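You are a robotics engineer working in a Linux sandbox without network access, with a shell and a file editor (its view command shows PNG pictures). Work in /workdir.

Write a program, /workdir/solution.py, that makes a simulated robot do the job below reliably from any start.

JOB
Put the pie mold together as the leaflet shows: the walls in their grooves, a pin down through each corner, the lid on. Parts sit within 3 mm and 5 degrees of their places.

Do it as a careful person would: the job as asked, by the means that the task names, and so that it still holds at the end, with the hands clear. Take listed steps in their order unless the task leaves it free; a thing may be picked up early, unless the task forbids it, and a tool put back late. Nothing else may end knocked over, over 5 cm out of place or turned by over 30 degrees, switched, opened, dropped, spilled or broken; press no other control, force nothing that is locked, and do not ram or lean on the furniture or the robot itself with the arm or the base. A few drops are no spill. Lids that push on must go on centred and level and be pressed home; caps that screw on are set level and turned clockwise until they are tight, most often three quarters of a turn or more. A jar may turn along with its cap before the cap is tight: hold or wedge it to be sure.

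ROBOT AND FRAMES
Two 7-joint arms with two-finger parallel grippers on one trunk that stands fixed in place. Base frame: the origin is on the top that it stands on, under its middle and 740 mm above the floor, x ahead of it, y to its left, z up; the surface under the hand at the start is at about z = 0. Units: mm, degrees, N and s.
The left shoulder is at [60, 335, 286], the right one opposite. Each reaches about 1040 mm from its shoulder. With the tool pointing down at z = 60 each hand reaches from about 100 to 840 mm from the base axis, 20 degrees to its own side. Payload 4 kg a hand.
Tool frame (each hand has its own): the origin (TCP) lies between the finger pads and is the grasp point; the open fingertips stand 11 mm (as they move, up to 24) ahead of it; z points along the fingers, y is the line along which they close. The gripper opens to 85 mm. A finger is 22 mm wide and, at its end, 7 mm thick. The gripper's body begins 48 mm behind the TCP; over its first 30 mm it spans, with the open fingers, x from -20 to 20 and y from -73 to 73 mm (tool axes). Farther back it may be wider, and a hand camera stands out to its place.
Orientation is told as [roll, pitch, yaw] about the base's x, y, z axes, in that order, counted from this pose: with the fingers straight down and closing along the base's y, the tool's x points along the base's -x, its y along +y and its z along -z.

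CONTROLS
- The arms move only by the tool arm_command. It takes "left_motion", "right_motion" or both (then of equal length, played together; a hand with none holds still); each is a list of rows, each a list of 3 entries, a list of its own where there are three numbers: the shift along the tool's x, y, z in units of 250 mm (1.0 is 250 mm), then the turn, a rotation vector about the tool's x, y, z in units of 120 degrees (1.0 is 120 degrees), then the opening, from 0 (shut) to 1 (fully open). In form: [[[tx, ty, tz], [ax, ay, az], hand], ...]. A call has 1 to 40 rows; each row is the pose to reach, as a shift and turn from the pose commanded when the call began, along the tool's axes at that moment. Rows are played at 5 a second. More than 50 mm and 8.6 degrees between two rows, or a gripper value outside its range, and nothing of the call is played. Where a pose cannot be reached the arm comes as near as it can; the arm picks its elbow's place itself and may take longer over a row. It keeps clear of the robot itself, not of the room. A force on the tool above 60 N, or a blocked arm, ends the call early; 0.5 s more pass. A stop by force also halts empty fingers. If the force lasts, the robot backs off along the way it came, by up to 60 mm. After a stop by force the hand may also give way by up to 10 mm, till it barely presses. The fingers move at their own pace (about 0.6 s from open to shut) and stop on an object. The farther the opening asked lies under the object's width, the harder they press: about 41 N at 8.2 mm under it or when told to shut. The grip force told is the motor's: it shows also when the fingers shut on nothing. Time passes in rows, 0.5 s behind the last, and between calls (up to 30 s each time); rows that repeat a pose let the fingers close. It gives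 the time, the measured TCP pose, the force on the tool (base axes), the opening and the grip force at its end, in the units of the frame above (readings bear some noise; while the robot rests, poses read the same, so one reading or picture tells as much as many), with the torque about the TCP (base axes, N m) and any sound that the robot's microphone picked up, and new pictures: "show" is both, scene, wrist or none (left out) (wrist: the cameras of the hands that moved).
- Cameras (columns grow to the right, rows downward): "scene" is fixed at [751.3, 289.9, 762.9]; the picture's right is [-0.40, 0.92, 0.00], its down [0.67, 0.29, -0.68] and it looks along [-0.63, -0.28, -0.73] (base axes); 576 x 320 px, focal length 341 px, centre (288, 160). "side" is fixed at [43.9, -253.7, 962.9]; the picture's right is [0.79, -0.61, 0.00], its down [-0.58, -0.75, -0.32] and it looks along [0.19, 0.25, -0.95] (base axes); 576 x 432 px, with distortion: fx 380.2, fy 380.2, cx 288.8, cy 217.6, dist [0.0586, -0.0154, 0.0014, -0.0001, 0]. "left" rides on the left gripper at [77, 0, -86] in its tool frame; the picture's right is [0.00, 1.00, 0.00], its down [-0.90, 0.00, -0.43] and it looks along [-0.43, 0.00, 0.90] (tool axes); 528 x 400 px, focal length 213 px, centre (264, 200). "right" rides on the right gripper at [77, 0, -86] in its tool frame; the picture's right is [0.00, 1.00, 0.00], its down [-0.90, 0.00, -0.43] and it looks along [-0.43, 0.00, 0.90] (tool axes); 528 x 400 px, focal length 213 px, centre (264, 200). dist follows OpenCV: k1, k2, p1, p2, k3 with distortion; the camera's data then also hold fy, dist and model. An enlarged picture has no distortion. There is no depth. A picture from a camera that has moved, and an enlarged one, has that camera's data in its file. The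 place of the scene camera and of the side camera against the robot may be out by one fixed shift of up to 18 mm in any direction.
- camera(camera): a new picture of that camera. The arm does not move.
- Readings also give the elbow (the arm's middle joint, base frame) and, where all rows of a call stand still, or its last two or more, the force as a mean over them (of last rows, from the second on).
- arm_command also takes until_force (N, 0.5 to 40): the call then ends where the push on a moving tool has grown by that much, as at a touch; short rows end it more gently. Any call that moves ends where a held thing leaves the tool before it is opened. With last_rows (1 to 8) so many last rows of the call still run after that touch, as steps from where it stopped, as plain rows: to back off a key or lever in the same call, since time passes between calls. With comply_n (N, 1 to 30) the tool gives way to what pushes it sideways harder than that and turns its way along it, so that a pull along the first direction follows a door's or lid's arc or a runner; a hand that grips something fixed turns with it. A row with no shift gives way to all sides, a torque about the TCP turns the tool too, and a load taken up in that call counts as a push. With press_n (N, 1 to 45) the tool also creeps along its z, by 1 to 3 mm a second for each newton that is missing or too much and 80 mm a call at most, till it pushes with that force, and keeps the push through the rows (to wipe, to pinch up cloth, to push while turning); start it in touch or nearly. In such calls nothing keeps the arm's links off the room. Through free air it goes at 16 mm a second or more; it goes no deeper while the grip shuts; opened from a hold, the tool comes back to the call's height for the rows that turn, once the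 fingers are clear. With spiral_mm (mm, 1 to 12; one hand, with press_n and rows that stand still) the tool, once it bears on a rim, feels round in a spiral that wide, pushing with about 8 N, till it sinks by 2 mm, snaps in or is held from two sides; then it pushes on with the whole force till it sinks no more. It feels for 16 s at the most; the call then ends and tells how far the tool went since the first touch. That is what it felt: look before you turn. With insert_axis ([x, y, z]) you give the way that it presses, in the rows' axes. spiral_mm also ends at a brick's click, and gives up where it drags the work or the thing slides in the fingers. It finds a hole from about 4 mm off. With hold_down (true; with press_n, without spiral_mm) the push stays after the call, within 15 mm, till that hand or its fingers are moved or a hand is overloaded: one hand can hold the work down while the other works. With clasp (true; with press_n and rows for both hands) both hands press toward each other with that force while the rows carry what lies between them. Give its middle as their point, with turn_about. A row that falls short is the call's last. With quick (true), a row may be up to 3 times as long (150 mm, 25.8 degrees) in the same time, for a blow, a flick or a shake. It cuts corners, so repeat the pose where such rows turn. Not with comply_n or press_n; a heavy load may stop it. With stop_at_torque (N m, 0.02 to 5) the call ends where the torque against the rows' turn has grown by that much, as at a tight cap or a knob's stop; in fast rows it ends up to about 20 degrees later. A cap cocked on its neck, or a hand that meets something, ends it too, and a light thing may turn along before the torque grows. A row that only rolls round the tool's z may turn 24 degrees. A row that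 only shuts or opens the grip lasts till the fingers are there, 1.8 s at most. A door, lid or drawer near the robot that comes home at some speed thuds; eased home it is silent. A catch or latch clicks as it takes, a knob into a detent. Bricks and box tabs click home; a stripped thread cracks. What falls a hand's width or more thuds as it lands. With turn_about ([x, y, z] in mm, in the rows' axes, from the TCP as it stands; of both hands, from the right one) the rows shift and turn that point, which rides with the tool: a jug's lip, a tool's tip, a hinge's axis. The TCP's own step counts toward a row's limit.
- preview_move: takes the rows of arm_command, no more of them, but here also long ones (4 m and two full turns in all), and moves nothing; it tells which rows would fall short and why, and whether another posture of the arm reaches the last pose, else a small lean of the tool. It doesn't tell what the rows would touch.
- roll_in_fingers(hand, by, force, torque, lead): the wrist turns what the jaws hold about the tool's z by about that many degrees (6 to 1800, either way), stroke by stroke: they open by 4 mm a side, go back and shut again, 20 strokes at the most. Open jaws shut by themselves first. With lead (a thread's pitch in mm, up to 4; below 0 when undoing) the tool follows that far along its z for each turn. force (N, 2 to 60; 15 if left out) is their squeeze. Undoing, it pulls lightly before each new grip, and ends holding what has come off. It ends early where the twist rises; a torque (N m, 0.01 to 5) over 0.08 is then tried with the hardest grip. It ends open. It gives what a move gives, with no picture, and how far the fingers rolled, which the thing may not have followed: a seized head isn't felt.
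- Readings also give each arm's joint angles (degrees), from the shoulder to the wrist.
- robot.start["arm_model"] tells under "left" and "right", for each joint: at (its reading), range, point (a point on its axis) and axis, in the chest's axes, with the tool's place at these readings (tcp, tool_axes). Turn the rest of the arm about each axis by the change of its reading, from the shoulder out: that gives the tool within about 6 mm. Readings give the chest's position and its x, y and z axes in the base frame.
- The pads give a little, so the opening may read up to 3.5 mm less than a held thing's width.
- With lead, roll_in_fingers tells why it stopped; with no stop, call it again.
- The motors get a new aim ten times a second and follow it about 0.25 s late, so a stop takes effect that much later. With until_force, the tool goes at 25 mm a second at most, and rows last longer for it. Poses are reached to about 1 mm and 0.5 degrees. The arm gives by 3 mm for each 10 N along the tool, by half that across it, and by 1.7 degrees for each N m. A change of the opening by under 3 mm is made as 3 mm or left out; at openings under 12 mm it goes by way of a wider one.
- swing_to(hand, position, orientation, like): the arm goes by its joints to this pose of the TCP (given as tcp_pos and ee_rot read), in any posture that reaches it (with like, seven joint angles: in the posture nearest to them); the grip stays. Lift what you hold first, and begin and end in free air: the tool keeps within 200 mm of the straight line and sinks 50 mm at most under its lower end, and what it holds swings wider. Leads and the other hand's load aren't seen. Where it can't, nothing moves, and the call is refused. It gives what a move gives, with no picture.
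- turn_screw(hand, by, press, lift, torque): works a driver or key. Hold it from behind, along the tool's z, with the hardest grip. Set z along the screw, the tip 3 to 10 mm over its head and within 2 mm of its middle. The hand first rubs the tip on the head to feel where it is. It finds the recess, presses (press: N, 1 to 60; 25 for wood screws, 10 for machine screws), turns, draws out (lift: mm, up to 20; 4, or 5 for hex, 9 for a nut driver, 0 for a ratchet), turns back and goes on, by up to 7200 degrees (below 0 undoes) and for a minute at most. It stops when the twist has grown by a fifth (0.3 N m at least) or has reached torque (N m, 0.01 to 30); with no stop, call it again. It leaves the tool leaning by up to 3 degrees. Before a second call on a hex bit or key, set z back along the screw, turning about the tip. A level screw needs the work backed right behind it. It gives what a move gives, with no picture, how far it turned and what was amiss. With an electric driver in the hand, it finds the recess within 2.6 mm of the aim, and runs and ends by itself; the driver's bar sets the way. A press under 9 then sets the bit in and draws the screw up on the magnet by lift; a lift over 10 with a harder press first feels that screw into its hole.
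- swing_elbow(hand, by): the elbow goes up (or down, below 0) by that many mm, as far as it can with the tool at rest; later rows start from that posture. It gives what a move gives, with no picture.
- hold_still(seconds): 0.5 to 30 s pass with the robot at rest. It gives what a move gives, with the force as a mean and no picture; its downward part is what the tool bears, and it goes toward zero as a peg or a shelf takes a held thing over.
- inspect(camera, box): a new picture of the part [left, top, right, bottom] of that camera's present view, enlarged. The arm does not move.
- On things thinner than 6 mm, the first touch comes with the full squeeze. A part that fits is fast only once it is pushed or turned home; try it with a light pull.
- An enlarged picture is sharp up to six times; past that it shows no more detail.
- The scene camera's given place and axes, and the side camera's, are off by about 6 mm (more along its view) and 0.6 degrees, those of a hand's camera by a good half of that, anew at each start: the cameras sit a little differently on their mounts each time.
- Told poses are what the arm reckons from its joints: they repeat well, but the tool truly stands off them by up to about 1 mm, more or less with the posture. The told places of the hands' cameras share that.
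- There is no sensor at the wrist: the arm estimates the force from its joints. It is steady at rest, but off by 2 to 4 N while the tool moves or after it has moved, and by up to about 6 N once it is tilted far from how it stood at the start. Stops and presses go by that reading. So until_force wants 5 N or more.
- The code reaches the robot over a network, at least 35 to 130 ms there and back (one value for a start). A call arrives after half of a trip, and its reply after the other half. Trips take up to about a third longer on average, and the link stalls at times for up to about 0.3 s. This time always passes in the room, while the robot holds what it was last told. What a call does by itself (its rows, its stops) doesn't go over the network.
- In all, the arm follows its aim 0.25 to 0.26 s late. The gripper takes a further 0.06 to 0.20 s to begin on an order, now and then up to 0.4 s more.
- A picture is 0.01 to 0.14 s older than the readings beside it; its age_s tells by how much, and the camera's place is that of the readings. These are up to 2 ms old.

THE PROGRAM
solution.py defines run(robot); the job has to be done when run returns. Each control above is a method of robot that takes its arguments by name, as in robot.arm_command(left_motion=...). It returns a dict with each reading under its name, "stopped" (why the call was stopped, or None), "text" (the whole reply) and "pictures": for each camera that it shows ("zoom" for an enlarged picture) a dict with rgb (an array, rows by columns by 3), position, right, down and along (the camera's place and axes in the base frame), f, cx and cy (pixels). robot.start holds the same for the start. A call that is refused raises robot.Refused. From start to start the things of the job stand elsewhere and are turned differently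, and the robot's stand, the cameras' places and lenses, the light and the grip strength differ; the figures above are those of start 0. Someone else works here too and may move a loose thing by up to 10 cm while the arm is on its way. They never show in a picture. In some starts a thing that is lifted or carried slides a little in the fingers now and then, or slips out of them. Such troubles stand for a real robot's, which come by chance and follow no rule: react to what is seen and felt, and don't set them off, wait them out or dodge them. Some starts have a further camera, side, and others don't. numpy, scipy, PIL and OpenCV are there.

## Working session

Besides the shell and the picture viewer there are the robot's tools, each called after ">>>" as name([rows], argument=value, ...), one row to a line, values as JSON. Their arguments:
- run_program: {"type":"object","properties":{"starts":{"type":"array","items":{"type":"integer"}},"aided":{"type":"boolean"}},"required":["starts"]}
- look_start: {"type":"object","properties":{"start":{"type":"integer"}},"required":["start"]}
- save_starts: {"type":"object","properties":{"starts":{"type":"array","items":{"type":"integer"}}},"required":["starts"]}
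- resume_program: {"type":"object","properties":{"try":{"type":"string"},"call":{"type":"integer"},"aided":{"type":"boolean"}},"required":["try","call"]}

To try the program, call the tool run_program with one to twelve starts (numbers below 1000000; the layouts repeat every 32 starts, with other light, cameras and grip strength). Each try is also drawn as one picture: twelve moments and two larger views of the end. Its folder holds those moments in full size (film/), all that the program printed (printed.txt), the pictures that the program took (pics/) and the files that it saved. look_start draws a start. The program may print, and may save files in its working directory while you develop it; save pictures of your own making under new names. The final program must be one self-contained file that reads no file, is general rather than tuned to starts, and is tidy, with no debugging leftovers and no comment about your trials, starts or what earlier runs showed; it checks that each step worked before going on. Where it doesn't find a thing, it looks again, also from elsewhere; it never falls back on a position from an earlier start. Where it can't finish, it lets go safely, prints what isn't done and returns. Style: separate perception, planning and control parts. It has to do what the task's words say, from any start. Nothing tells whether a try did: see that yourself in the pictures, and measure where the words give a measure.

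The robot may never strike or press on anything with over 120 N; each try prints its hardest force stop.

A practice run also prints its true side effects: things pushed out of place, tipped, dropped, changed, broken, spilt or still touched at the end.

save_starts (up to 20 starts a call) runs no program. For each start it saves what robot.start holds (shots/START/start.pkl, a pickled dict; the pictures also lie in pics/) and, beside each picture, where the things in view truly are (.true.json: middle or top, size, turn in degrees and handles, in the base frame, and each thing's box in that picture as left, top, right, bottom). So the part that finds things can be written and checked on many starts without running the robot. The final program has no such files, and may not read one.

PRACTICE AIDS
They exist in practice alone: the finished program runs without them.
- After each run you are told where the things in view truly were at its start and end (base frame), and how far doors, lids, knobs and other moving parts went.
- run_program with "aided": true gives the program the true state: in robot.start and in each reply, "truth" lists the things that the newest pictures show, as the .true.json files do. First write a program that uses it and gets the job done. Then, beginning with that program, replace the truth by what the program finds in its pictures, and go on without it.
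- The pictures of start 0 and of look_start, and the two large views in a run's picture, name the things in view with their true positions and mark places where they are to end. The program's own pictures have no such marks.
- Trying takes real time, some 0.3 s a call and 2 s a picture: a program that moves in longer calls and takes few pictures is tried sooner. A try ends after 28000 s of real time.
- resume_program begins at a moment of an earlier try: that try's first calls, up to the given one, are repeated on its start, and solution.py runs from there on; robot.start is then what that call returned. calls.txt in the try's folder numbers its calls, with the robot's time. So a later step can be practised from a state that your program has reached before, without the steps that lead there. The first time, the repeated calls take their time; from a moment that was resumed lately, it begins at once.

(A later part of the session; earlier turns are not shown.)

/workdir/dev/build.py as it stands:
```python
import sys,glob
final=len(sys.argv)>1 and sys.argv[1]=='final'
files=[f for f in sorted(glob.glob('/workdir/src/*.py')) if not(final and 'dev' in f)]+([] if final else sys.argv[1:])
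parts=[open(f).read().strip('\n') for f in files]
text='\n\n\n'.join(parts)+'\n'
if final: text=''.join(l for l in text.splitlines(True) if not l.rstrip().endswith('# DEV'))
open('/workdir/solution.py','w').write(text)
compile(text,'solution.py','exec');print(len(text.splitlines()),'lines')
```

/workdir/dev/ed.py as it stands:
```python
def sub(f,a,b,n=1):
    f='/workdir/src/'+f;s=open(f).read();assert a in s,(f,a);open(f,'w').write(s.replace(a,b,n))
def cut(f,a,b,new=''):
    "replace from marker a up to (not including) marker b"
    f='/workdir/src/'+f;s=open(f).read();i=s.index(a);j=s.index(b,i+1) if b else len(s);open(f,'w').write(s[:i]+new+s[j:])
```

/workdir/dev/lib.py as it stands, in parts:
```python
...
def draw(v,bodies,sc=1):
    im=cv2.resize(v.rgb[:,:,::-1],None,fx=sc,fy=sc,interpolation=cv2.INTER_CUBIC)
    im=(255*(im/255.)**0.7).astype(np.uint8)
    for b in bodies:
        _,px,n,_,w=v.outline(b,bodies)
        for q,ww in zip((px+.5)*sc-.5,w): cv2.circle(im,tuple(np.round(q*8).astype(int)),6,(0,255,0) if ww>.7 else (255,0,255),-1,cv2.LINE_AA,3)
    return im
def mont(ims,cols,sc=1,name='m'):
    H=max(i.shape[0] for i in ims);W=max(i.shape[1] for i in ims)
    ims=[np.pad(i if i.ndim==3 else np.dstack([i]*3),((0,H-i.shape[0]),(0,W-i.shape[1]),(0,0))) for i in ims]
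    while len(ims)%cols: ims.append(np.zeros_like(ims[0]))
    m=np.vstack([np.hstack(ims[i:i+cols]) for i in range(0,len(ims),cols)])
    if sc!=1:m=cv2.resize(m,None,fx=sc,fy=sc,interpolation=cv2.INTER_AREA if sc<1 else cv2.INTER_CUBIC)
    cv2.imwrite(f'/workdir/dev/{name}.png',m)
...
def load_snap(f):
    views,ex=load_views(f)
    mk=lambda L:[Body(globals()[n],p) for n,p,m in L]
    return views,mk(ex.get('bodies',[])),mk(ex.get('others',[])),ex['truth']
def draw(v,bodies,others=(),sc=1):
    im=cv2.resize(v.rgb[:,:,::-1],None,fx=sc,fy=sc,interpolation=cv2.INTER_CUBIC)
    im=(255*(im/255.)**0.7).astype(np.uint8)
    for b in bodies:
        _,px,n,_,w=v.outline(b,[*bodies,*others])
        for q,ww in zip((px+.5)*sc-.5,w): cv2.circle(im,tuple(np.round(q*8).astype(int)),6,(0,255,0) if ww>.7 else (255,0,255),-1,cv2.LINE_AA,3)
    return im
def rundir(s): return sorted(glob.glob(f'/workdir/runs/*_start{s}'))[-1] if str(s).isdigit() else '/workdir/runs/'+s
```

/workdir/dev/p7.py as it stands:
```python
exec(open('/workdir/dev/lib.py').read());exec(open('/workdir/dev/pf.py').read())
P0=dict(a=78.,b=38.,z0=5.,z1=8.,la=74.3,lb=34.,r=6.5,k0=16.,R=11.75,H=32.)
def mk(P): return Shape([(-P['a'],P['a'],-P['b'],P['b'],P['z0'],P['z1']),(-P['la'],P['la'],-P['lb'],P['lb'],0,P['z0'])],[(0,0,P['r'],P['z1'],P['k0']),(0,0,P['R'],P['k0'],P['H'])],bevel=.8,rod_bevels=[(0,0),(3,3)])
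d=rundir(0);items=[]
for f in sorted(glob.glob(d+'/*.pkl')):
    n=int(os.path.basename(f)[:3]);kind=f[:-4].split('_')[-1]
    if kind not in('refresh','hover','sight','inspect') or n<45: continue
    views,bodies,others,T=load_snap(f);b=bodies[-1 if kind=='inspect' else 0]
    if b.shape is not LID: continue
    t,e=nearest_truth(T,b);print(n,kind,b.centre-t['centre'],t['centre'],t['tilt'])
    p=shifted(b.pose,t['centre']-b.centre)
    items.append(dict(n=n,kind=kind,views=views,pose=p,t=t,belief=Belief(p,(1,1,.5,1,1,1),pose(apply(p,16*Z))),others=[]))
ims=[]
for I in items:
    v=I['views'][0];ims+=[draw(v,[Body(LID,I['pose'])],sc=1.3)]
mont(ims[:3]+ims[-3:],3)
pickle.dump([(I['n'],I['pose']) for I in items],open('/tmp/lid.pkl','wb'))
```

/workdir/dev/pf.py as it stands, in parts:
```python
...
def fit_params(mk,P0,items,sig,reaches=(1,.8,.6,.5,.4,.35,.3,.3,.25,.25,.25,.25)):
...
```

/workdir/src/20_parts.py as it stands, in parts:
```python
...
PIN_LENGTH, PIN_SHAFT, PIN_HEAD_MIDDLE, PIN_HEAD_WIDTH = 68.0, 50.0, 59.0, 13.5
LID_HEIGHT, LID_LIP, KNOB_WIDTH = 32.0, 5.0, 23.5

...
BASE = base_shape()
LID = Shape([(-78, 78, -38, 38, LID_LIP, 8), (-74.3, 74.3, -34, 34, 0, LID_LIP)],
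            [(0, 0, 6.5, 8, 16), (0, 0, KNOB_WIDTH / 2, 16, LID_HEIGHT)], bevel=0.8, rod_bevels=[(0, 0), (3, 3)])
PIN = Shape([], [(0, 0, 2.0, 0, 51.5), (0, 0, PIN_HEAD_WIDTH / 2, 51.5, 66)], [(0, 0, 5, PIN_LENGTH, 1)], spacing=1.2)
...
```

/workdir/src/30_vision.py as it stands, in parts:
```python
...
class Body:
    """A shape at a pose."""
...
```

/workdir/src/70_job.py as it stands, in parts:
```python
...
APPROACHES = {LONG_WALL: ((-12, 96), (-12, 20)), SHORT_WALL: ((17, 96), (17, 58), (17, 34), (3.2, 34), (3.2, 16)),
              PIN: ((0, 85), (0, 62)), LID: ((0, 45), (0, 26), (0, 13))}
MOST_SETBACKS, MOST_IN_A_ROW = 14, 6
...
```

View /workdir/dev/m.png

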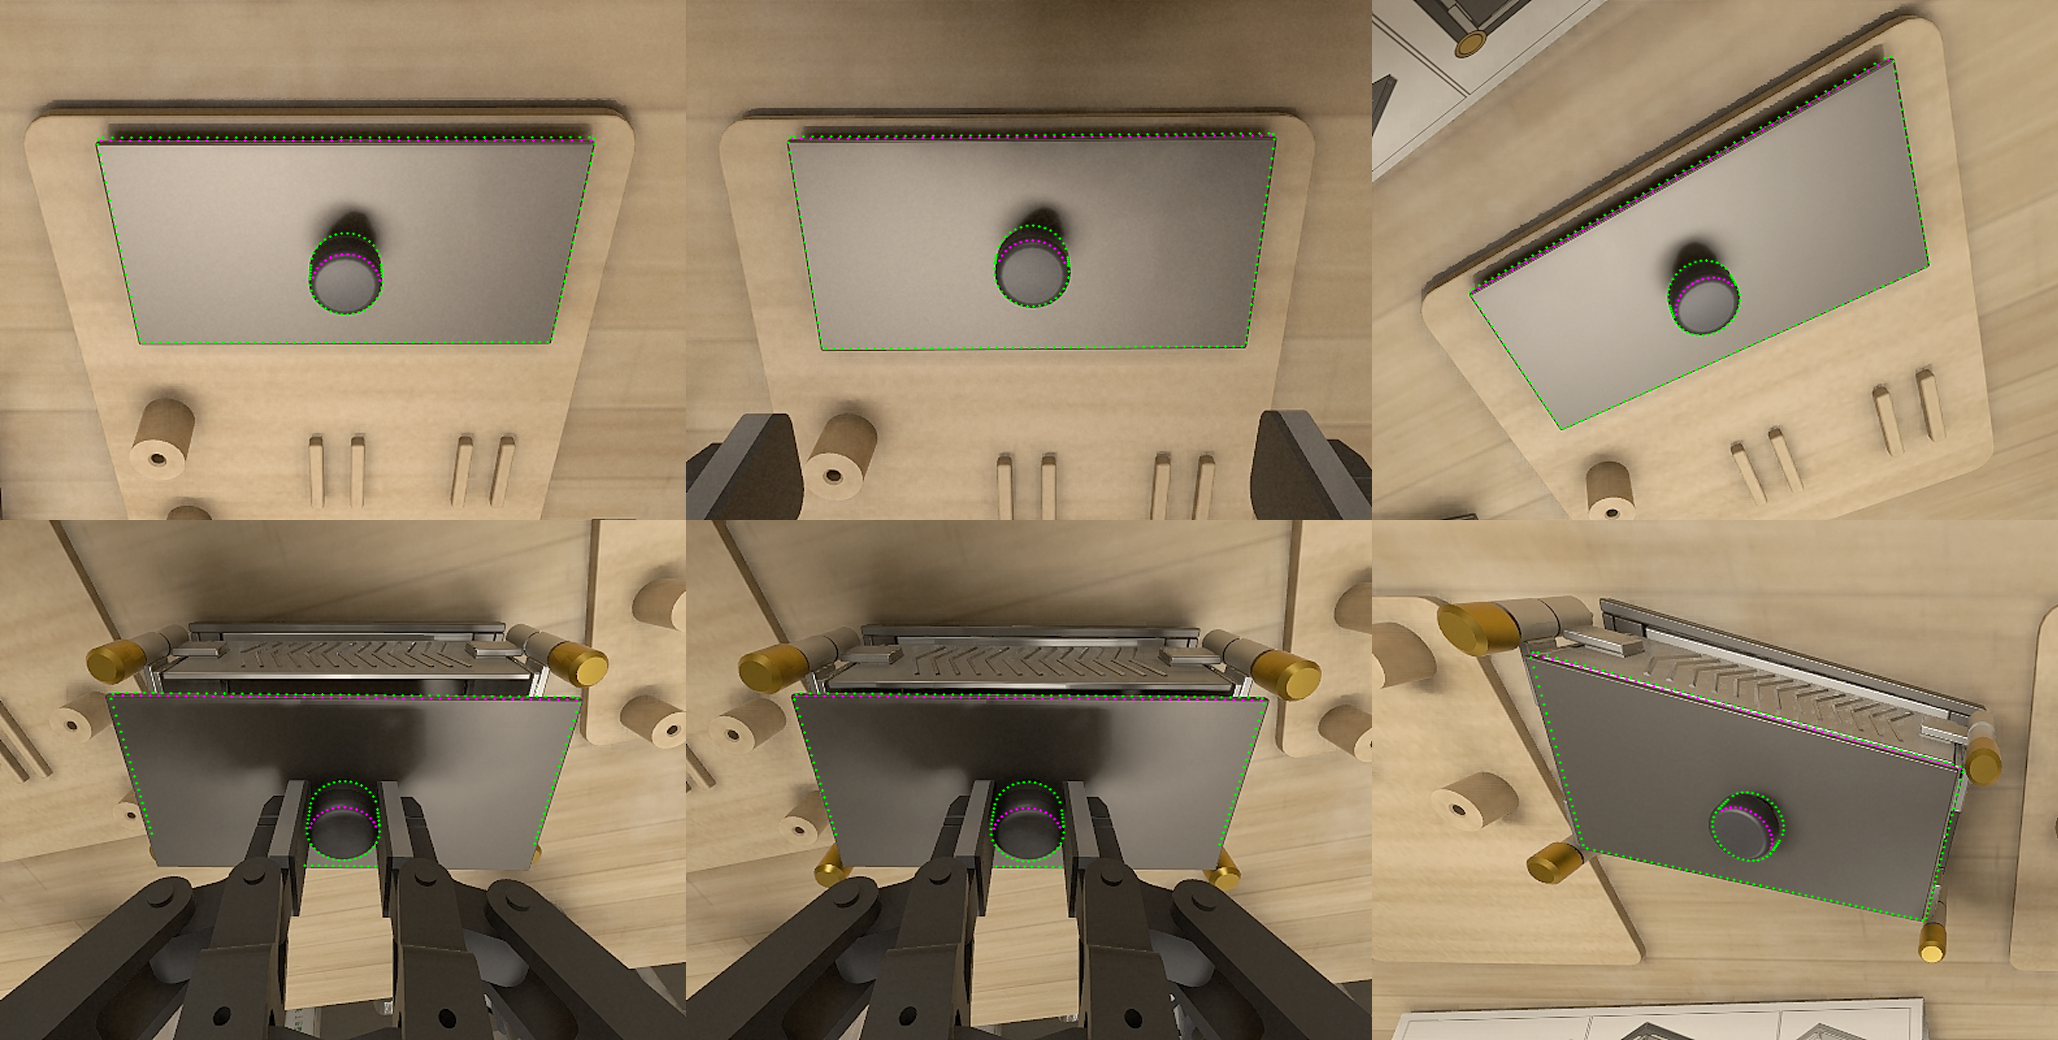

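```bash
cd /workdir && cat >> dev/p7.py <<'EOF'
P0.update(z0=7.,z1=10.,k0=17.)
P=fit_params(mk,P0,items,dict(H=.01,a=.2,b=.2,z0=1,z1=1,k0=2,r=.1,la=.1,lb=.1))
S=mk(P)
for I in items:
    b=Body(S,I['pose']);print(I['n'],I['kind'],b.centre-I['t']['centre'],'%.1f'%b.lean,I['t']['tilt'])
EOF
python dev/p7.py | tail -9
```

```text
sure 0.84 a 78.43(0.04) b 38.37(0.03) z0 8.75(0.13) z1 9.09(0.09) la 74.30(0.10) lb 34.00(0.10) r 6.50(0.10) k0 17.86(0.18) R 11.86(0.03) H 32.00(0.01)
48 refresh [-0.48 -0.01 -1.07] 0.8 0
49 hover [-0.58 -0.21 -0.28] 0.3 0
52 refresh [-0.05  0.15 -0.9 ] 0.9 0
53 hover [ 0.18  0.44 -0.3 ] 0.2 0
54 sight [ 0.08 -0.37 -0.22] 0.6 1
55 sight [1.07 0.04 0.61] 1.4 1
56 sight [ 1.03 -0.58  0.26] 1.1 1
57 inspect [ 0.15 -0.88 -0.1 ] 0.5 0
```

```bash
cd /workdir && cat > /tmp/e.py <<'EOF'
exec(open('/workdir/dev/ed.py').read())
sub('20_parts.py','LID_HEIGHT, LID_LIP, KNOB_WIDTH = 32.0, 5.0, 23.5','LID_HEIGHT, LID_LIP, KNOB_WIDTH = 32.0, 7.0, 23.7')
sub('20_parts.py','''[(-78, 78, -38, 38, LID_LIP, 8), (-74.3, 74.3, -34, 34, 0, LID_LIP)],
            [(0, 0, 6.5, 8, 16), (0, 0, KNOB_WIDTH / 2, 16, LID_HEIGHT)], bevel=0.8,''','''[(-78.2, 78.2, -38.2, 38.2, LID_LIP, 9.5), (-74, 74, -34, 34, 0, LID_LIP)],
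            [(0, 0, 6.5, 9.5, 17.9), (0, 0, KNOB_WIDTH / 2, 17.9, LID_HEIGHT)], bevel=0.6,''')
sub('70_job.py','LID: ((0, 45), (0, 26), (0, 13))','LID: ((0, 47), (0, 28), (0, 15))')
EOF
python /tmp/e.py && python dev/build.py && python -c "import solution"
```

```text
1971 lines
```

>>> run_program(starts=[4,6,10,2,9,12], aided=true)

```text
start 4: the program ran to its end; ended at 927 s after 660 calls; force stops 0; side effects: none; picture: runs/016_start4/film.png
truly, at the start (base frame, mm): pie mold base middle [267.0, 91.0, 4.0], turned -112.0 degrees; long mold wall middle [265.0, 333.0, 41.0], turned -3.0 degrees; short mold wall middle [127.0, -229.0, 33.0], turned 142.0 degrees; long mold wall middle [268.0, 398.0, 41.0], turned -3.0 degrees; short mold wall middle [347.0, -280.0, 33.0], turned 178.0 degrees; corner pin middle [193.0, 273.0, 42.0], turned -93.0 degrees; corner pin middle [257.0, 270.0, 42.0], turned -93.0 degrees; corner pin middle [211.0, -79.0, 42.0], turned -90.0 degrees; corner pin middle [276.0, -79.0, 42.0], turned -90.0 degrees; pie mold lid middle [357.0, -155.0, 24.0], turned -90.0 degrees; leaflet middle [531.0, -6.0, 133.0], turned -87.0 degrees; mold parts board middle [295.0, -150.0, 17.0], turned -90.0 degrees; mold parts board middle [265.0, 339.0, 17.0], turned -93.0 degrees; sweet bun middle [857.0, 109.0, 286.0]; sweet bun middle [872.0, -17.0, 284.0]; chocolate cookie middle [844.0, 129.0, 119.0], turned -96.0 degrees
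truly, at the end (base frame, mm): pie mold base middle [267.0, 91.0, 4.0], turned -112.0 degrees; long mold wall middle [341.0, 60.0, 10.0], turned 62.0 degrees; short mold wall middle [234.0, -23.0, 14.0], turned 5.0 degrees; long mold wall middle [229.0, 106.0, 37.0], turned -112.0 degrees; short mold wall middle [150.0, 150.0, 33.0], turned 180.0 degrees; corner pin middle [193.0, 273.0, 42.0], turned -93.0 degrees; corner pin middle [257.0, 270.0, 42.0], turned -93.0 degrees; corner pin middle [211.0, -79.0, 42.0], turned -90.0 degrees; corner pin middle [309.0, -15.0, 16.0], turned -107.0 degrees; pie mold lid middle [357.0, -155.0, 24.0], turned -90.0 degrees; mold parts board middle [295.0, -150.0, 17.0], turned -90.0 degrees; leaflet middle [531.0, -6.0, 133.0], turned -87.0 degrees; mold parts board middle [265.0, 339.0, 17.0], turned -93.0 degrees
a long wall does not sit in its place
a short wall does not sit in its place
a corner pin does not sit in its place
setback: a long wall cannot be taken
a short wall does not sit in its place
setback: no long wall is in reach
setback: a long wall cannot be taken
setback: no long wall is in reach
not in place: long wall, short wall, short wall, corner pin, corner pin, corner pin, corner pin, lid

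start 6: the program ran to its end; ended at 1048 s after 751 calls; force stops 0; side effects: none; picture: runs/016_start6/film.png
truly, at the start (base frame, mm): pie mold base middle [264.0, 76.0, 4.0], turned -99.0 degrees; long mold wall middle [267.0, 277.0, 41.0], turned -176.0 degrees; short mold wall middle [246.0, -156.0, 41.0], turned 0.0 degrees; long mold wall middle [339.0, 443.0, 33.0], turned -170.0 degrees; short mold wall middle [141.0, -222.0, 33.0], turned 137.0 degrees; corner pin middle [226.0, 240.0, 42.0], turned -90.0 degrees; corner pin middle [291.0, 241.0, 42.0], turned -90.0 degrees; corner pin middle [212.0, -79.0, 42.0], turned -90.0 degrees; corner pin middle [277.0, -79.0, 42.0], turned -90.0 degrees; pie mold lid middle [358.0, -156.0, 24.0], turned -90.0 degrees; leaflet middle [540.0, 38.0, 133.0], turned -87.0 degrees; mold parts board middle [295.0, 310.0, 17.0], turned -90.0 degrees; mold parts board middle [296.0, -150.0, 17.0], turned -90.0 degrees; sweet bun middle [857.0, 109.0, 286.0]
truly, at the end (base frame, mm): pie mold base middle [264.0, 76.0, 4.0], turned -99.0 degrees; long mold wall middle [224.0, 82.0, 37.0], turned -99.0 degrees; short mold wall middle [251.0, -4.0, 37.0], turned -9.0 degrees; long mold wall middle [304.0, 70.0, 37.0], turned 81.0 degrees; short mold wall middle [277.0, 156.0, 37.0], turned 172.0 degrees; corner pin middle [234.0, 166.0, 54.0], turned -99.0 degrees; corner pin middle [294.0, -15.0, 54.0], turned -100.0 degrees; corner pin middle [207.0, -1.0, 54.0], turned -101.0 degrees; corner pin middle [321.0, 153.0, 54.0], turned -15.0 degrees; pie mold lid middle [266.0, 76.0, 79.0], turned -99.0 degrees; mold parts board middle [296.0, -150.0, 17.0], turned -90.0 degrees; leaflet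 middle [540.0, 38.0, 133.0], turned -87.0 degrees; mold parts board middle [295.0, 311.0, 17.0], turned -90.0 degrees
setback: the left arm was stopped: stopped in row 5 (left hand): the held thing left the tool; the commanded pose is now the measured one
the pie mold is together

start 10: the program ran to its end; ended at 1041 s after 731 calls; force stops 0; side effects: none; picture: runs/016_start10/film.png
truly, at the start (base frame, mm): pie mold base middle [253.0, 79.0, 4.0], turned -58.0 degrees; long mold wall middle [295.0, 304.0, 41.0], turned 0.0 degrees; short mold wall middle [203.0, -170.0, 41.0], turned -171.0 degrees; long mold wall middle [321.0, 343.0, 41.0], turned 177.0 degrees; short mold wall middle [256.0, -292.0, 33.0], turned 11.0 degrees; corner pin middle [226.0, 240.0, 42.0], turned -90.0 degrees; corner pin middle [291.0, 241.0, 42.0], turned -90.0 degrees; corner pin middle [210.0, -79.0, 42.0], turned -90.0 degrees; corner pin middle [276.0, -79.0, 42.0], turned -90.0 degrees; pie mold lid middle [357.0, -155.0, 24.0], turned -90.0 degrees; leaflet middle [540.0, 49.0, 133.0], turned -93.0 degrees; mold parts board middle [295.0, 310.0, 17.0], turned -90.0 degrees; mold parts board middle [295.0, -150.0, 17.0], turned -90.0 degrees; chocolate cookie middle [844.0, 129.0, 119.0], turned -96.0 degrees; cherry cookie middle [850.0, 39.0, 119.0], turned -78.0 degrees
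truly, at the end (base frame, mm): pie mold base middle [253.0, 79.0, 4.0], turned -58.0 degrees; long mold wall middle [218.0, 58.0, 37.0], turned -58.0 degrees; short mold wall middle [210.0, 149.0, 37.0], turned -148.0 degrees; long mold wall middle [287.0, 101.0, 37.0], turned 122.0 degrees; short mold wall middle [295.0, 11.0, 37.0], turned 32.0 degrees; corner pin middle [171.0, 128.0, 54.0], turned -58.0 degrees; corner pin middle [245.0, 175.0, 54.0], turned -87.0 degrees; corner pin middle [259.0, -16.0, 54.0], turned -88.0 degrees; corner pin middle [335.0, 31.0, 54.0], turned -90.0 degrees; pie mold lid middle [253.0, 80.0, 79.0], turned -59.0 degrees; leaflet middle [540.0, 49.0, 133.0], turned -93.0 degrees; mold parts board middle [295.0, -150.0, 17.0], turned -90.0 degrees; mold parts board middle [295.0, 310.0, 17.0], turned -90.0 degrees
setback: the left arm was stopped: stopped in row 5 (left hand): the held thing left the tool; the commanded pose is now the measured one
the pie mold is together

start 2: the program ran to its end; ended at 1623 s after 1176 calls; force stops 0; side effects: none; picture: runs/016_start2/film.png
truly, at the start (base frame, mm): pie mold base middle [269.0, 94.0, 4.0], turned -105.0 degrees; long mold wall middle [295.0, 304.0, 41.0], turned 0.0 degrees; short mold wall middle [252.0, -292.0, 7.0], turned 14.0 degrees; long mold wall middle [325.0, 440.0, 38.0], turned 119.0 degrees; short mold wall middle [80.0, -183.0, 33.0], turned -16.0 degrees; corner pin middle [226.0, 240.0, 42.0], turned -90.0 degrees; corner pin middle [291.0, 241.0, 42.0], turned -90.0 degrees; corner pin middle [211.0, -79.0, 42.0], turned -90.0 degrees; corner pin middle [276.0, -79.0, 42.0], turned -90.0 degrees; pie mold lid middle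 [357.0, -155.0, 24.0], turned -90.0 degrees; leaflet middle [537.0, -28.0, 133.0], turned -92.0 degrees; mold parts board middle [295.0, -150.0, 17.0], turned -90.0 degrees; mold parts board middle [295.0, 310.0, 17.0], turned -90.0 degrees; chip cookie middle [857.0, -50.0, 119.0], turned -83.0 degrees; sweet bun middle [872.0, -17.0, 284.0]; sweet bun middle [857.0, 109.0, 286.0]
truly, at the end (base frame, mm): pie mold base middle [270.0, 94.0, 4.0], turned -105.0 degrees; long mold wall middle [231.0, 105.0, 37.0], turned -105.0 degrees; short mold wall middle [291.0, 172.0, 37.0], turned 164.0 degrees; long mold wall middle [309.0, 83.0, 37.0], turned 75.0 degrees; short mold wall middle [249.0, 14.0, 37.0], turned -14.0 degrees; corner pin middle [250.0, 188.0, 54.0], turned 90.0 degrees; corner pin middle [335.0, 164.0, 54.0], turned -117.0 degrees; corner pin middle [211.0, 16.0, 53.0], turned 44.0 degrees; corner pin middle [291.0, -1.0, 54.0], turned -73.0 degrees; pie mold lid middle [357.0, -155.0, 24.0], turned -90.0 degrees; mold parts board middle [295.0, 310.0, 17.0], turned -90.0 degrees; mold parts board middle [295.0, -150.0, 17.0], turned -90.0 degrees; leaflet middle [537.0, -28.0, 133.0], turned -92.0 degrees
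setback: a corner pin does not go in
setback: a corner pin does not go in
a corner pin does not sit in its place
setback: a corner pin cannot be taken
setback: a corner pin cannot be taken
a corner pin does not sit in its place
a corner pin does not sit in its place
not in place: corner pin, lid

start 9: the program ran to its end; ended at 987 s after 706 calls; force stops 0; side effects: none; picture: runs/016_start9/film.png
truly, at the start (base frame, mm): pie mold base middle [237.0, 83.0, 4.0], turned -120.0 degrees; long mold wall middle [295.0, 304.0, 41.0], turned 0.0 degrees; short mold wall middle [150.0, -183.0, 12.0], turned 132.0 degrees; long mold wall middle [353.0, 455.0, 10.0], turned -179.0 degrees; short mold wall middle [165.0, -279.0, 33.0], turned -62.0 degrees; corner pin middle [226.0, 241.0, 42.0], turned -90.0 degrees; corner pin middle [291.0, 241.0, 42.0], turned -90.0 degrees; corner pin middle [211.0, -79.0, 42.0], turned -90.0 degrees; corner pin middle [276.0, -79.0, 42.0], turned -90.0 degrees; pie mold lid middle [356.0, -185.0, 24.0], turned -96.0 degrees; leaflet middle [539.0, 114.0, 133.0], turned -83.0 degrees; mold parts board middle [295.0, 310.0, 17.0], turned -90.0 degrees; mold parts board middle [295.0, -150.0, 17.0], turned -90.0 degrees; sweet bun middle [857.0, 109.0, 286.0]; chocolate cookie middle [844.0, 129.0, 119.0], turned -96.0 degrees; cherry cookie middle [850.0, 39.0, 119.0], turned -78.0 degrees
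truly, at the end (base frame, mm): pie mold base middle [237.0, 84.0, 4.0], turned -120.0 degrees; long mold wall middle [272.0, 63.0, 37.0], turned 60.0 degrees; short mold wall middle [195.0, 14.0, 37.0], turned -30.0 degrees; long mold wall middle [201.0, 104.0, 37.0], turned -120.0 degrees; short mold wall middle [165.0, -279.0, 33.0], turned -62.0 degrees; corner pin middle [226.0, 241.0, 42.0], turned -90.0 degrees; corner pin middle [291.0, 241.0, 42.0], turned -90.0 degrees; corner pin middle [211.0, -79.0, 42.0], turned -90.0 degrees; corner pin middle [276.0, -79.0, 42.0], turned -90.0 degrees; pie mold lid middle [356.0, -185.0, 24.0], turned -96.0 degrees; mold parts board middle [295.0, -150.0, 17.0], turned -90.0 degrees
setback: a short wall cannot be taken
setback: a short wall cannot be taken
setback: a short wall cannot be taken
setback: a short wall cannot be taken
setback: a short wall cannot be taken
setback: a short wall cannot be taken
not in place: short wall, corner pin, corner pin, corner pin, corner pin, lid

start 12: the program ran to its end; ended at 1056 s after 758 calls; force stops 0; side effects: none; picture: runs/016_start12/film.png
truly, at the start (base frame, mm): pie mold base middle [248.0, 96.0, 4.0], turned -87.0 degrees; long mold wall middle [295.0, 304.0, 41.0], turned 0.0 degrees; short mold wall middle [245.0, -156.0, 41.0], turned 0.0 degrees; long mold wall middle [340.0, 466.0, 8.0], turned -19.0 degrees; short mold wall middle [130.0, -155.0, 33.0], turned -79.0 degrees; corner pin middle [226.0, 240.0, 42.0], turned -90.0 degrees; corner pin middle [291.0, 241.0, 42.0], turned -90.0 degrees; corner pin middle [211.0, -79.0, 42.0], turned -90.0 degrees; corner pin middle [276.0, -79.0, 42.0], turned -90.0 degrees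; pie mold lid middle [357.0, -155.0, 24.0], turned -90.0 degrees; leaflet middle [528.0, 80.0, 133.0], turned -89.0 degrees; mold parts board middle [295.0, -150.0, 17.0], turned -90.0 degrees; mold parts board middle [295.0, 310.0, 17.0], turned -90.0 degrees; sweet bun middle [872.0, -17.0, 284.0]; chip cookie middle [857.0, -50.0, 119.0], turned -83.0 degrees; sweet bun middle [857.0, 109.0, 286.0]
truly, at the end (base frame, mm): pie mold base middle [248.0, 96.0, 4.0], turned -87.0 degrees; long mold wall middle [207.0, 93.0, 37.0], turned -87.0 degrees; short mold wall middle [252.0, 15.0, 37.0], turned 3.0 degrees; long mold wall middle [289.0, 98.0, 37.0], turned 93.0 degrees; short mold wall middle [241.0, 200.0, 23.0], turned -180.0 degrees; corner pin middle [226.0, 240.0, 42.0], turned -90.0 degrees; corner pin middle [291.0, 240.0, 42.0], turned -90.0 degrees; corner pin middle [211.0, -79.0, 42.0], turned -90.0 degrees; corner pin middle [414.0, 168.0, 5.0], turned 164.0 degrees; pie mold lid middle [357.0, -155.0, 24.0], turned -90.0 degrees; mold parts board middle [295.0, -150.0, 17.0], turned -90.0 degrees; leaflet middle [528.0, 80.0, 133.0], turned -89.0 degrees; mold parts board middle [295.0, 309.0, 17.0], turned -90.0 degrees
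setback: a corner pin does not go in
a short wall does not sit in its place
setback: no short wall is in reach
setback: no short wall is in reach
setback: no short wall is in reach
setback: no short wall is in reach
not in place: short wall, corner pin, corner pin, corner pin, corner pin, lid
```

```bash
cd /workdir; dev/L 4 | awk '/fit pin/{p=1} p' | head -42; echo; dev/L 12 | awk '/fit pin/{p=1} p' | head -60
```

```text
381 fit pin 0.70 [275.8 -78.5 41.6] yaw=0.3 lean=2.4 <[-0.2 0.5 -0.4] 0 t2> left 4.3
389 refresh pin 0.62 [276.7 -79.8 40.8] yaw=0.0 lean=1.2 <[0.7 -0.8 -1.2] 0 t2>
393 hover pin 0.83 [275.9 -79.3 40.3] yaw=-0.5 lean=1.9 <[-0.1 -0.3 -1.7] 0 t2>
393 final pin 0.89 [276.2 -80. 41.2] yaw=-0.0 lean=2.0 <[0.2 -1. -0.8] 0 t2>
396 feel False [0.1 -0. -0.7] [1.4 0.1 -0.4]
398 grip left 13.6 [1.1 -0.1 -0.3]
404 load pin 0.58 [277.6 -3.9 138.4] yaw=7.5 lean=2.1 <[-0.4 0.1 -0.6] 0 t1> [-1.4 0.2 0.1 -0.1 -1.5 -0.]
404 mold 0.69 base 0.00 [267.4 90.2 4.1] yaw=67.7 lean=0.5 <[0.4 -0.8 0.1] -0 t0> rel [2.04 0.98 84.91 1.77 -0.06 -60.23]
409 feel False [0.7 -0.2 -0.8] [1.8 -0.4 -0.7]
412 load pin 0.58 [278. -5.3 114.7] yaw=7.8 lean=1.0 <[-1. 0.7 -1.3] 0 t1> [-1.7 0.1 0.5 0. -1.8 -0.]
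412 mold 0.69 base 0.00 [267.4 90.3 3.4] yaw=67.6 lean=0.4 <[0.4 -0.7 -0.6] -0 t0> rel [0.14 -0.8 61.75 0.65 0.08 -59.85]
419 feel False [-1.6 1.4 -0.4] [-0.2 0.4 0.5]
419 left -3.9
432 misfit long 0.11 [306.6 77.9 33.1] yaw=-111.3 lean=2.4 <[-5.4 7.9 -6.9] 3 t14> [2. -0.4 0.1]
432 misfit long 0.60 [229.9 106. 35.3] yaw=68.2 lean=1.4 <[-0.1 -1. -1.7] 0 t0> [0.9 0.2 0.6]
432 misfit short 0.54 [298.8 165.9 37.9] yaw=-22.1 lean=3.3 <[0.8 -0.1 -1.1] 1 t4> [0.2 3.5 0.5]
432 misfit short 0.21 [240.2 19.6 31.3] yaw=157.9 lean=1.3 <[-1.8 10.6 -11.7] -0 t16> [3.8 -5.5 0.2]
432 misfit pin 0.36 [276.7 -0.9 62.2] yaw=8.1 lean=3.4 <[-6.3 12.1 8.2] 0 t34> [3. 7.7 0.4]
432 fit long 0.11 [306.6 77.9 33.1] yaw=-111.3 lean=2.4 <[-5.4 7.9 -6.9] 3 t14> left 1.4
441 refresh long 0.36 [293.4 82.3 37.9] yaw=65.8 lean=26.9 <[-18.6 12.3 -2.1] 180 t14>
441 SETBACK a long wall cannot be taken
492 search mold [(np.float64(0.4454396192102183), array([268.04, 91.18, 36.85]))]
501 misfit long 0.65 [229.7 107. 35.7] yaw=68.0 lean=1.1 <[-0.3 0. -1.3] 0 t0> [0.3 0.3 0.6]
501 misfit short 0.63 [298.2 166.8 37.6] yaw=-21.8 lean=2.9 <[0.2 0.8 -1.4] 1 t4> [1. 3.2 0.6]
501 find ['lid 0.71 [356.7 -153.8 23.4] yaw=90.2 lean=0.9 <[-0.3 1.2 -0.6] 0 t0>']
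501 find ['pin 0.83 [211.7 -78.6 42.2] yaw=0.1 lean=0.8 <[0.7 0.4 0.2] 0 t2>', 'pin 0.66 [309.4 -13.6 15.5] yaw=-13.7 lean=95.3 <[0.4 1.4 -0.5] 0 t93>', 'pin 0.63 [259.1 
501 find ['long 0.46 [342. 59.6 10.9] yaw=-118.6 lean=89.4 <[1. -0.4 0.9] -1 t90>']
501 find ['short 0.48 [235.3 -22.6 12.9] yaw=-174.6 lean=78.3 <[1.3 0.4 -1.1] 0 t82>', 'short 0.42 [298.4 165.2 38.7] yaw=-22.6 lean=4.0 <[0.4 -0.8 -0.3] 0 t4>']
501 mounts [80.31 -1.92 -91.64] [77.9 1.49 -88.72]
501 fit short 0.42 [298.4 165.2 38.7] yaw=-22.6 lean=4.0 <[0.4 -0.8 -0.3] 0 t4> right 16.9
509 refresh short 0.61 [298.8 165.8 39.] yaw=-22.6 lean=3.8 <[0.8 -0.2 -0.] 0 t4>
513 hover short 0.66 [298.6 165.3 39.5] yaw=-22.7 lean=3.1 <[0.6 -0.7 0.5] 0 t4>
513 final short 0.65 [298.6 165.5 38.9] yaw=-22.6 lean=3.6 <[0.6 -0.5 -0.1] 0 t4>
516 feel False [-0.1 -0.1 -0.2] [-1.1 0.2 2.5]
518 grip right 2.9 [-1.1 0.2 2.5]
519 set down at [150. 146. 0.] 0.0
523 load short 0.48 [150.1 149.1 140.7] yaw=-0.1 lean=0.1 <[1.1 0.1 -0.3] -0 t0> [-0. -0.1 0.1 -0. -0. -0.]
525 feel False [0.2 0.2 -0.8] [0.2 1.1 0.]
527 feel True [0.1 0.4 4.9] [0. 1.4 1.7]
530 SETBACK no long wall is in reach
582 search mold [(np.float64(0.5132783008986305), array([265.71, 90.21, 35.61]))]
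590 misfit long 0.59 [228.7 105.2 36.9] yaw=67.4 lean=0.7 <[-0.3 -0.8 -0.1] -1 t0> [0.5 0.2 0.6]

401 fit pin 0.71 [276.7 -77.3 40.6] yaw=-0.1 lean=1.2 <[0.7 1.7 -1.4] 0 t2> left 4.6
409 refresh pin 0.61 [275.9 -78.7 41.9] yaw=-0.1 lean=1.3 <[-0.1 0.3 -0.1] 0 t2>
413 hover pin 0.82 [275.5 -78.4 41.1] yaw=-0.3 lean=1.4 <[-0.5 0.6 -0.9] 0 t2>
413 final pin 0.85 [275.4 -78.9 41.9] yaw=-0.4 lean=2.0 <[-0.6 0.1 -0.1] 0 t2>
417 feel False [0.4 -0. 0.] [-0.7 -2. 1.6]
419 grip left 13.6 [0.2 -1.4 1.2]
425 load pin 0.60 [291.8 185.5 134.2] yaw=32.5 lean=1.3 <[0.8 2.5 -3.8] 0 t1> [-2.5 0. 4.8 -0.5 -1.2 -0.]
425 mold 0.59 base 0.00 [247. 95.3 6.] yaw=92.8 lean=0.6 <[-1. -0.7 2.] -0 t0> rel [4.85 -3.73 77.94 0.71 -0.22 -60.27]
430 feel False [0.7 -0.5 -0.3] [-0.2 -0.7 1.4]
433 load pin 0.67 [289. 179.8 117.8] yaw=32.5 lean=0.3 <[1. 2.8 -4.2] 0 t1> [-2.9 0.1 5.2 -0.4 -0.6 -0.]
433 mold 0.59 base 0.00 [247.6 95.6 6.1] yaw=92.8 lean=0.6 <[-0.4 -0.4 2.1] -0 t0> rel [-1.65 -0.56 61.34 -0.34 0.54 -60.25]
439 feel True [1.1 0. 46.4] [1.2 -0.4 2.8]
440 wiggle [0.3 -0.3 1.5] [1. -1.2 7.3]
442 feel True [0. -0.1 46.1] [0.4 -1.2 2.1]
443 wiggle [0.1 -0.8 1.7] [2.4 0.3 7.9]
445 feel True [0.3 -0.3 45.9] [-0.1 -1.1 3.3]
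445 left 42.4
446 feel False [-1. -0.2 -0.7] [-0.3 -3.2 0.7]
452 load pin 0.62 [287.8 181.1 140.7] yaw=32.8 lean=1.9 <[0.8 3.1 -5.3] 0 t1> [-3.2 -0. 5.6 0.1 -2.1 -0.]
452 mold 0.60 base 0.00 [247.8 95.3 5.9] yaw=92.8 lean=0.4 <[-0.2 -0.7 1.9] -0 t0> rel [1.16 0.1 84.36 0.09 -1.67 -60.02]
457 feel False [-0.2 0.7 -0.7] [2.3 -0.6 2.2]
460 load pin 0.67 [287. 180.8 117.6] yaw=32.8 lean=0.2 <[1. 2.8 -5.4] 0 t0> [-3.3 -0.1 5.8 0.1 -2. 0.]
460 mold 0.60 base 0.00 [247.9 95.3 6.1] yaw=92.8 lean=0.5 <[-0.1 -0.7 2.1] -0 t0> rel [0.07 1.36 61.01 -0.33 0.11 -59.97]
466 feel True [0.5 -0.6 45.1] [0.3 0.1 4.4]
467 wiggle [-1.2 -0.1 -0.7] [-0.1 -0.4 1.8]
469 feel True [-0.7 0.2 23.3] [-1.1 -0.3 2.1]
470 wiggle [0.7 -0.8 1.6] [1.3 -1.2 7.5]
472 feel True [0.7 -0.5 23.1] [1.5 -2.1 3.5]
472 left 19.6
473 feel False [-0.8 0.9 0.1] [1.1 -1.2 -0.2]
479 load pin 0.64 [287.3 180.3 141.5] yaw=33.0 lean=1.1 <[1.3 3.3 -5.5] 0 t1> [-3.6 0. 6.1 0.1 -2.7 -0.]
479 mold 0.61 base 0.00 [247.4 96.2 5.5] yaw=92.8 lean=0.3 <[-0.6 0.2 1.5] -0 t0> rel [-0.93 0.56 85.49 0.5 -0.68 -59.78]
484 feel False [0.1 -0.1 -0.3] [0.8 0. 1.8]
487 load pin 0.63 [287. 181.1 117.7] yaw=32.5 lean=0.4 <[1. 3.1 -6.3] 0 t0> [-3.7 0. 6.3 0. -2.5 0.]
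487 mold 0.61 base 0.00 [247.6 95.4 6.] yaw=92.8 lean=0.3 <[-0.4 -0.6 2.] -0 t0> rel [-0.01 1.14 61.41 0.07 0.08 -60.35]
493 feel True [1.4 -0.3 44.8] [0.8 0.1 2.1]
494 wiggle [-1.1 0.5 0.1] [0.5 -0.5 2.1]
498 feel True [0.5 0.1 24.8] [2. -2. 2.8]
499 wiggle [-0.8 0. 0.2] [2.4 -2.4 1.6]
501 feel True [-0.2 0.2 23.] [3.8 -1.8 3.2]
501 left 19.5
502 feel False [-0.5 -0.1 -0.1] [1.1 -1.6 0.]
503 SETBACK a corner pin does not go in
554 search mold [(np.float64(0.49689053988168774), array([246.51, 96.64, 35.66]))]
563 misfit long 0.60 [207.5 94.1 36.9] yaw=92.3 lean=0.6 <[0.5 1.1 -0.1] -1 t0> [0.5 -0.2 0.6]
563 misfit long 0.61 [289.4 98.5 35.7] yaw=-87.5 lean=0.4 <[0.4 0.5 -1.3] -0 t0> [0.5 -0.5 0.6]
563 misfit short 0.64 [252.1 15.5 36.4] yaw=-177.1 lean=0.8 <[0.1 0.5 -0.6] -0 t0> [0.4 -0.5 0.6]
563 misfit short 0.21 [246.4 173.7 30.2] yaw=2.4 lean=4.1 <[3.4 -4.3 -6.8] -2 t3> [3.7 -4.5 0.2]
563 find ['lid 0.70 [356.5 -153.1 24.1] yaw=90.0 lean=0.8 <[-0.5 1.9 0.1] 0 t0>']
563 find ['pin 0.77 [225.2 239.3 43.] yaw=-0.1 lean=2.3 <[-0.8 -0.7 1.] 0 t2>', 'pin 0.75 [211.7 -77.1 44.1] yaw=0.3 lean=1.9 <[0.7 1.9 2.1] 0 t2>', 'pin 0.71 [289.8 240.
563 find ['short 0.52 [240.1 200.3 24.3] yaw=0.2 lean=68.9 <[-0.9 0.3 1.3] 0 t70>']
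563 mounts [77.96 0.17 -87.87] [81.11 -0.21 -89.43]
563 set down at [350. 90. 0.] 0.0
570 load pin 0.55 [350.1 89.8 142.2] yaw=0.0 lean=0.2 <[2.1 1.8 -5.8] 0 t0> [-3.7 0.1 6.3 -0.2 -2.4 -0.]
572 feel False [-0.1 -0.1 0.3] [1.3 1. 3.]
573 feel False [-0.1 0.4 -0.5] [1.5 -0.6 4.7]
576 SETBACK no short wall is in reach
628 search mold [(np.float64(0.5590248009415012), array([246.49, 96.55, 35.84]))]
637 misfit long 0.63 [207.9 94. 37.] yaw=92.5 lean=0.7 <[0.9 1. 0.] -1 t0> [0.3 -0.6 0.6]
637 misfit long 0.61 [289.8 98.6 36.] yaw=-87.5 lean=0.3 <[0.8 0.6 -1.] -0 t0> [0.8 -0.8 0.6]
```

```bash
cd /workdir && grep -E "snap|stopped" runs/016_start4/log.txt | awk '$1>=395 && $1<=435'; grep -E "load held|snap" runs/016_start12/log.txt | awk '$1>=420 && $1<=435'; n=$(grep -E "snap" runs/016_start4/log.txt | awk '$1==412{print $4}'); m=$(grep -E "snap" runs/016_start12/log.txt | awk '$1==433{print $4}'); cat > /tmp/s.py <<EOF
exec(open('/workdir/dev/lib.py').read())
ims=[]
for s,n in ((4,$n),(12,$m)):
    views,bodies,others,T=load_snap(glob.glob(f'{rundir(s)}/{n:03d}_*.pkl')[0])
    ims+=[draw(views[1],[],sc=1.6),draw(views[1],bodies,others,sc=1.6)]
mont(ims,2)
EOF
python /tmp/s.py; sed -n '413,421p' runs/016_start4/calls.txt | cut -c1-250
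```

```text
 404  89    snap 34 sight
 412  91    snap 35 sight
 417  91    stopped left stopped in row 11 (left hand): the force on the tool changed by as much as was asked; the commanded pose now lies on the row's line, as far along as the tool got [280.3  -7.1 143.1] [ 1.1 -0.8 -0.7]
 432  93    snap 36 inspect
 425  93    load held 0.57 slid [('0.60', '-3.9'), ('0.60', '-3.9'), ('0.60', '-4.0'), ('0.49', '-15.5'), ('0.39', '-14.3'), ('0.34', '-13.5'), ('0.26', '-19.1'), ('0.47', '0.6'), ('0.55', '-0.5'), ('0.57', '-1.1'), ('0.59', '-3.0'), ('0.54', '-3.8'), ('0.37', '-0.6')]
 425  94    snap 35 sight
 433  95    load held 0.67 slid [('0.67', '-1.5'), ('0.67', '-1.6'), ('0.67', '-1.6'), ('0.50', '-13.2'), ('0.50', '-13.3'), ('0.50', '-13.5'), ('0.40', '-18.3'), ('0.50', '-0.8'), ('0.65', '-0.8'), ('0.65', '-1.0'), ('0.67', '-1.2'), ('0.58', '-2.1'), ('0.50', '-1.5')]
 433  96    snap 36 sight
413 539.9 s arm_command
414 540.7 s arm_command
415 541.5 s arm_command
416 542.2 s arm_command
417 545.0 s arm_command
418 547.6 s arm_command
419 552.4 s arm_command
420 554.1 s arm_command
421 555.5 s arm_command
```

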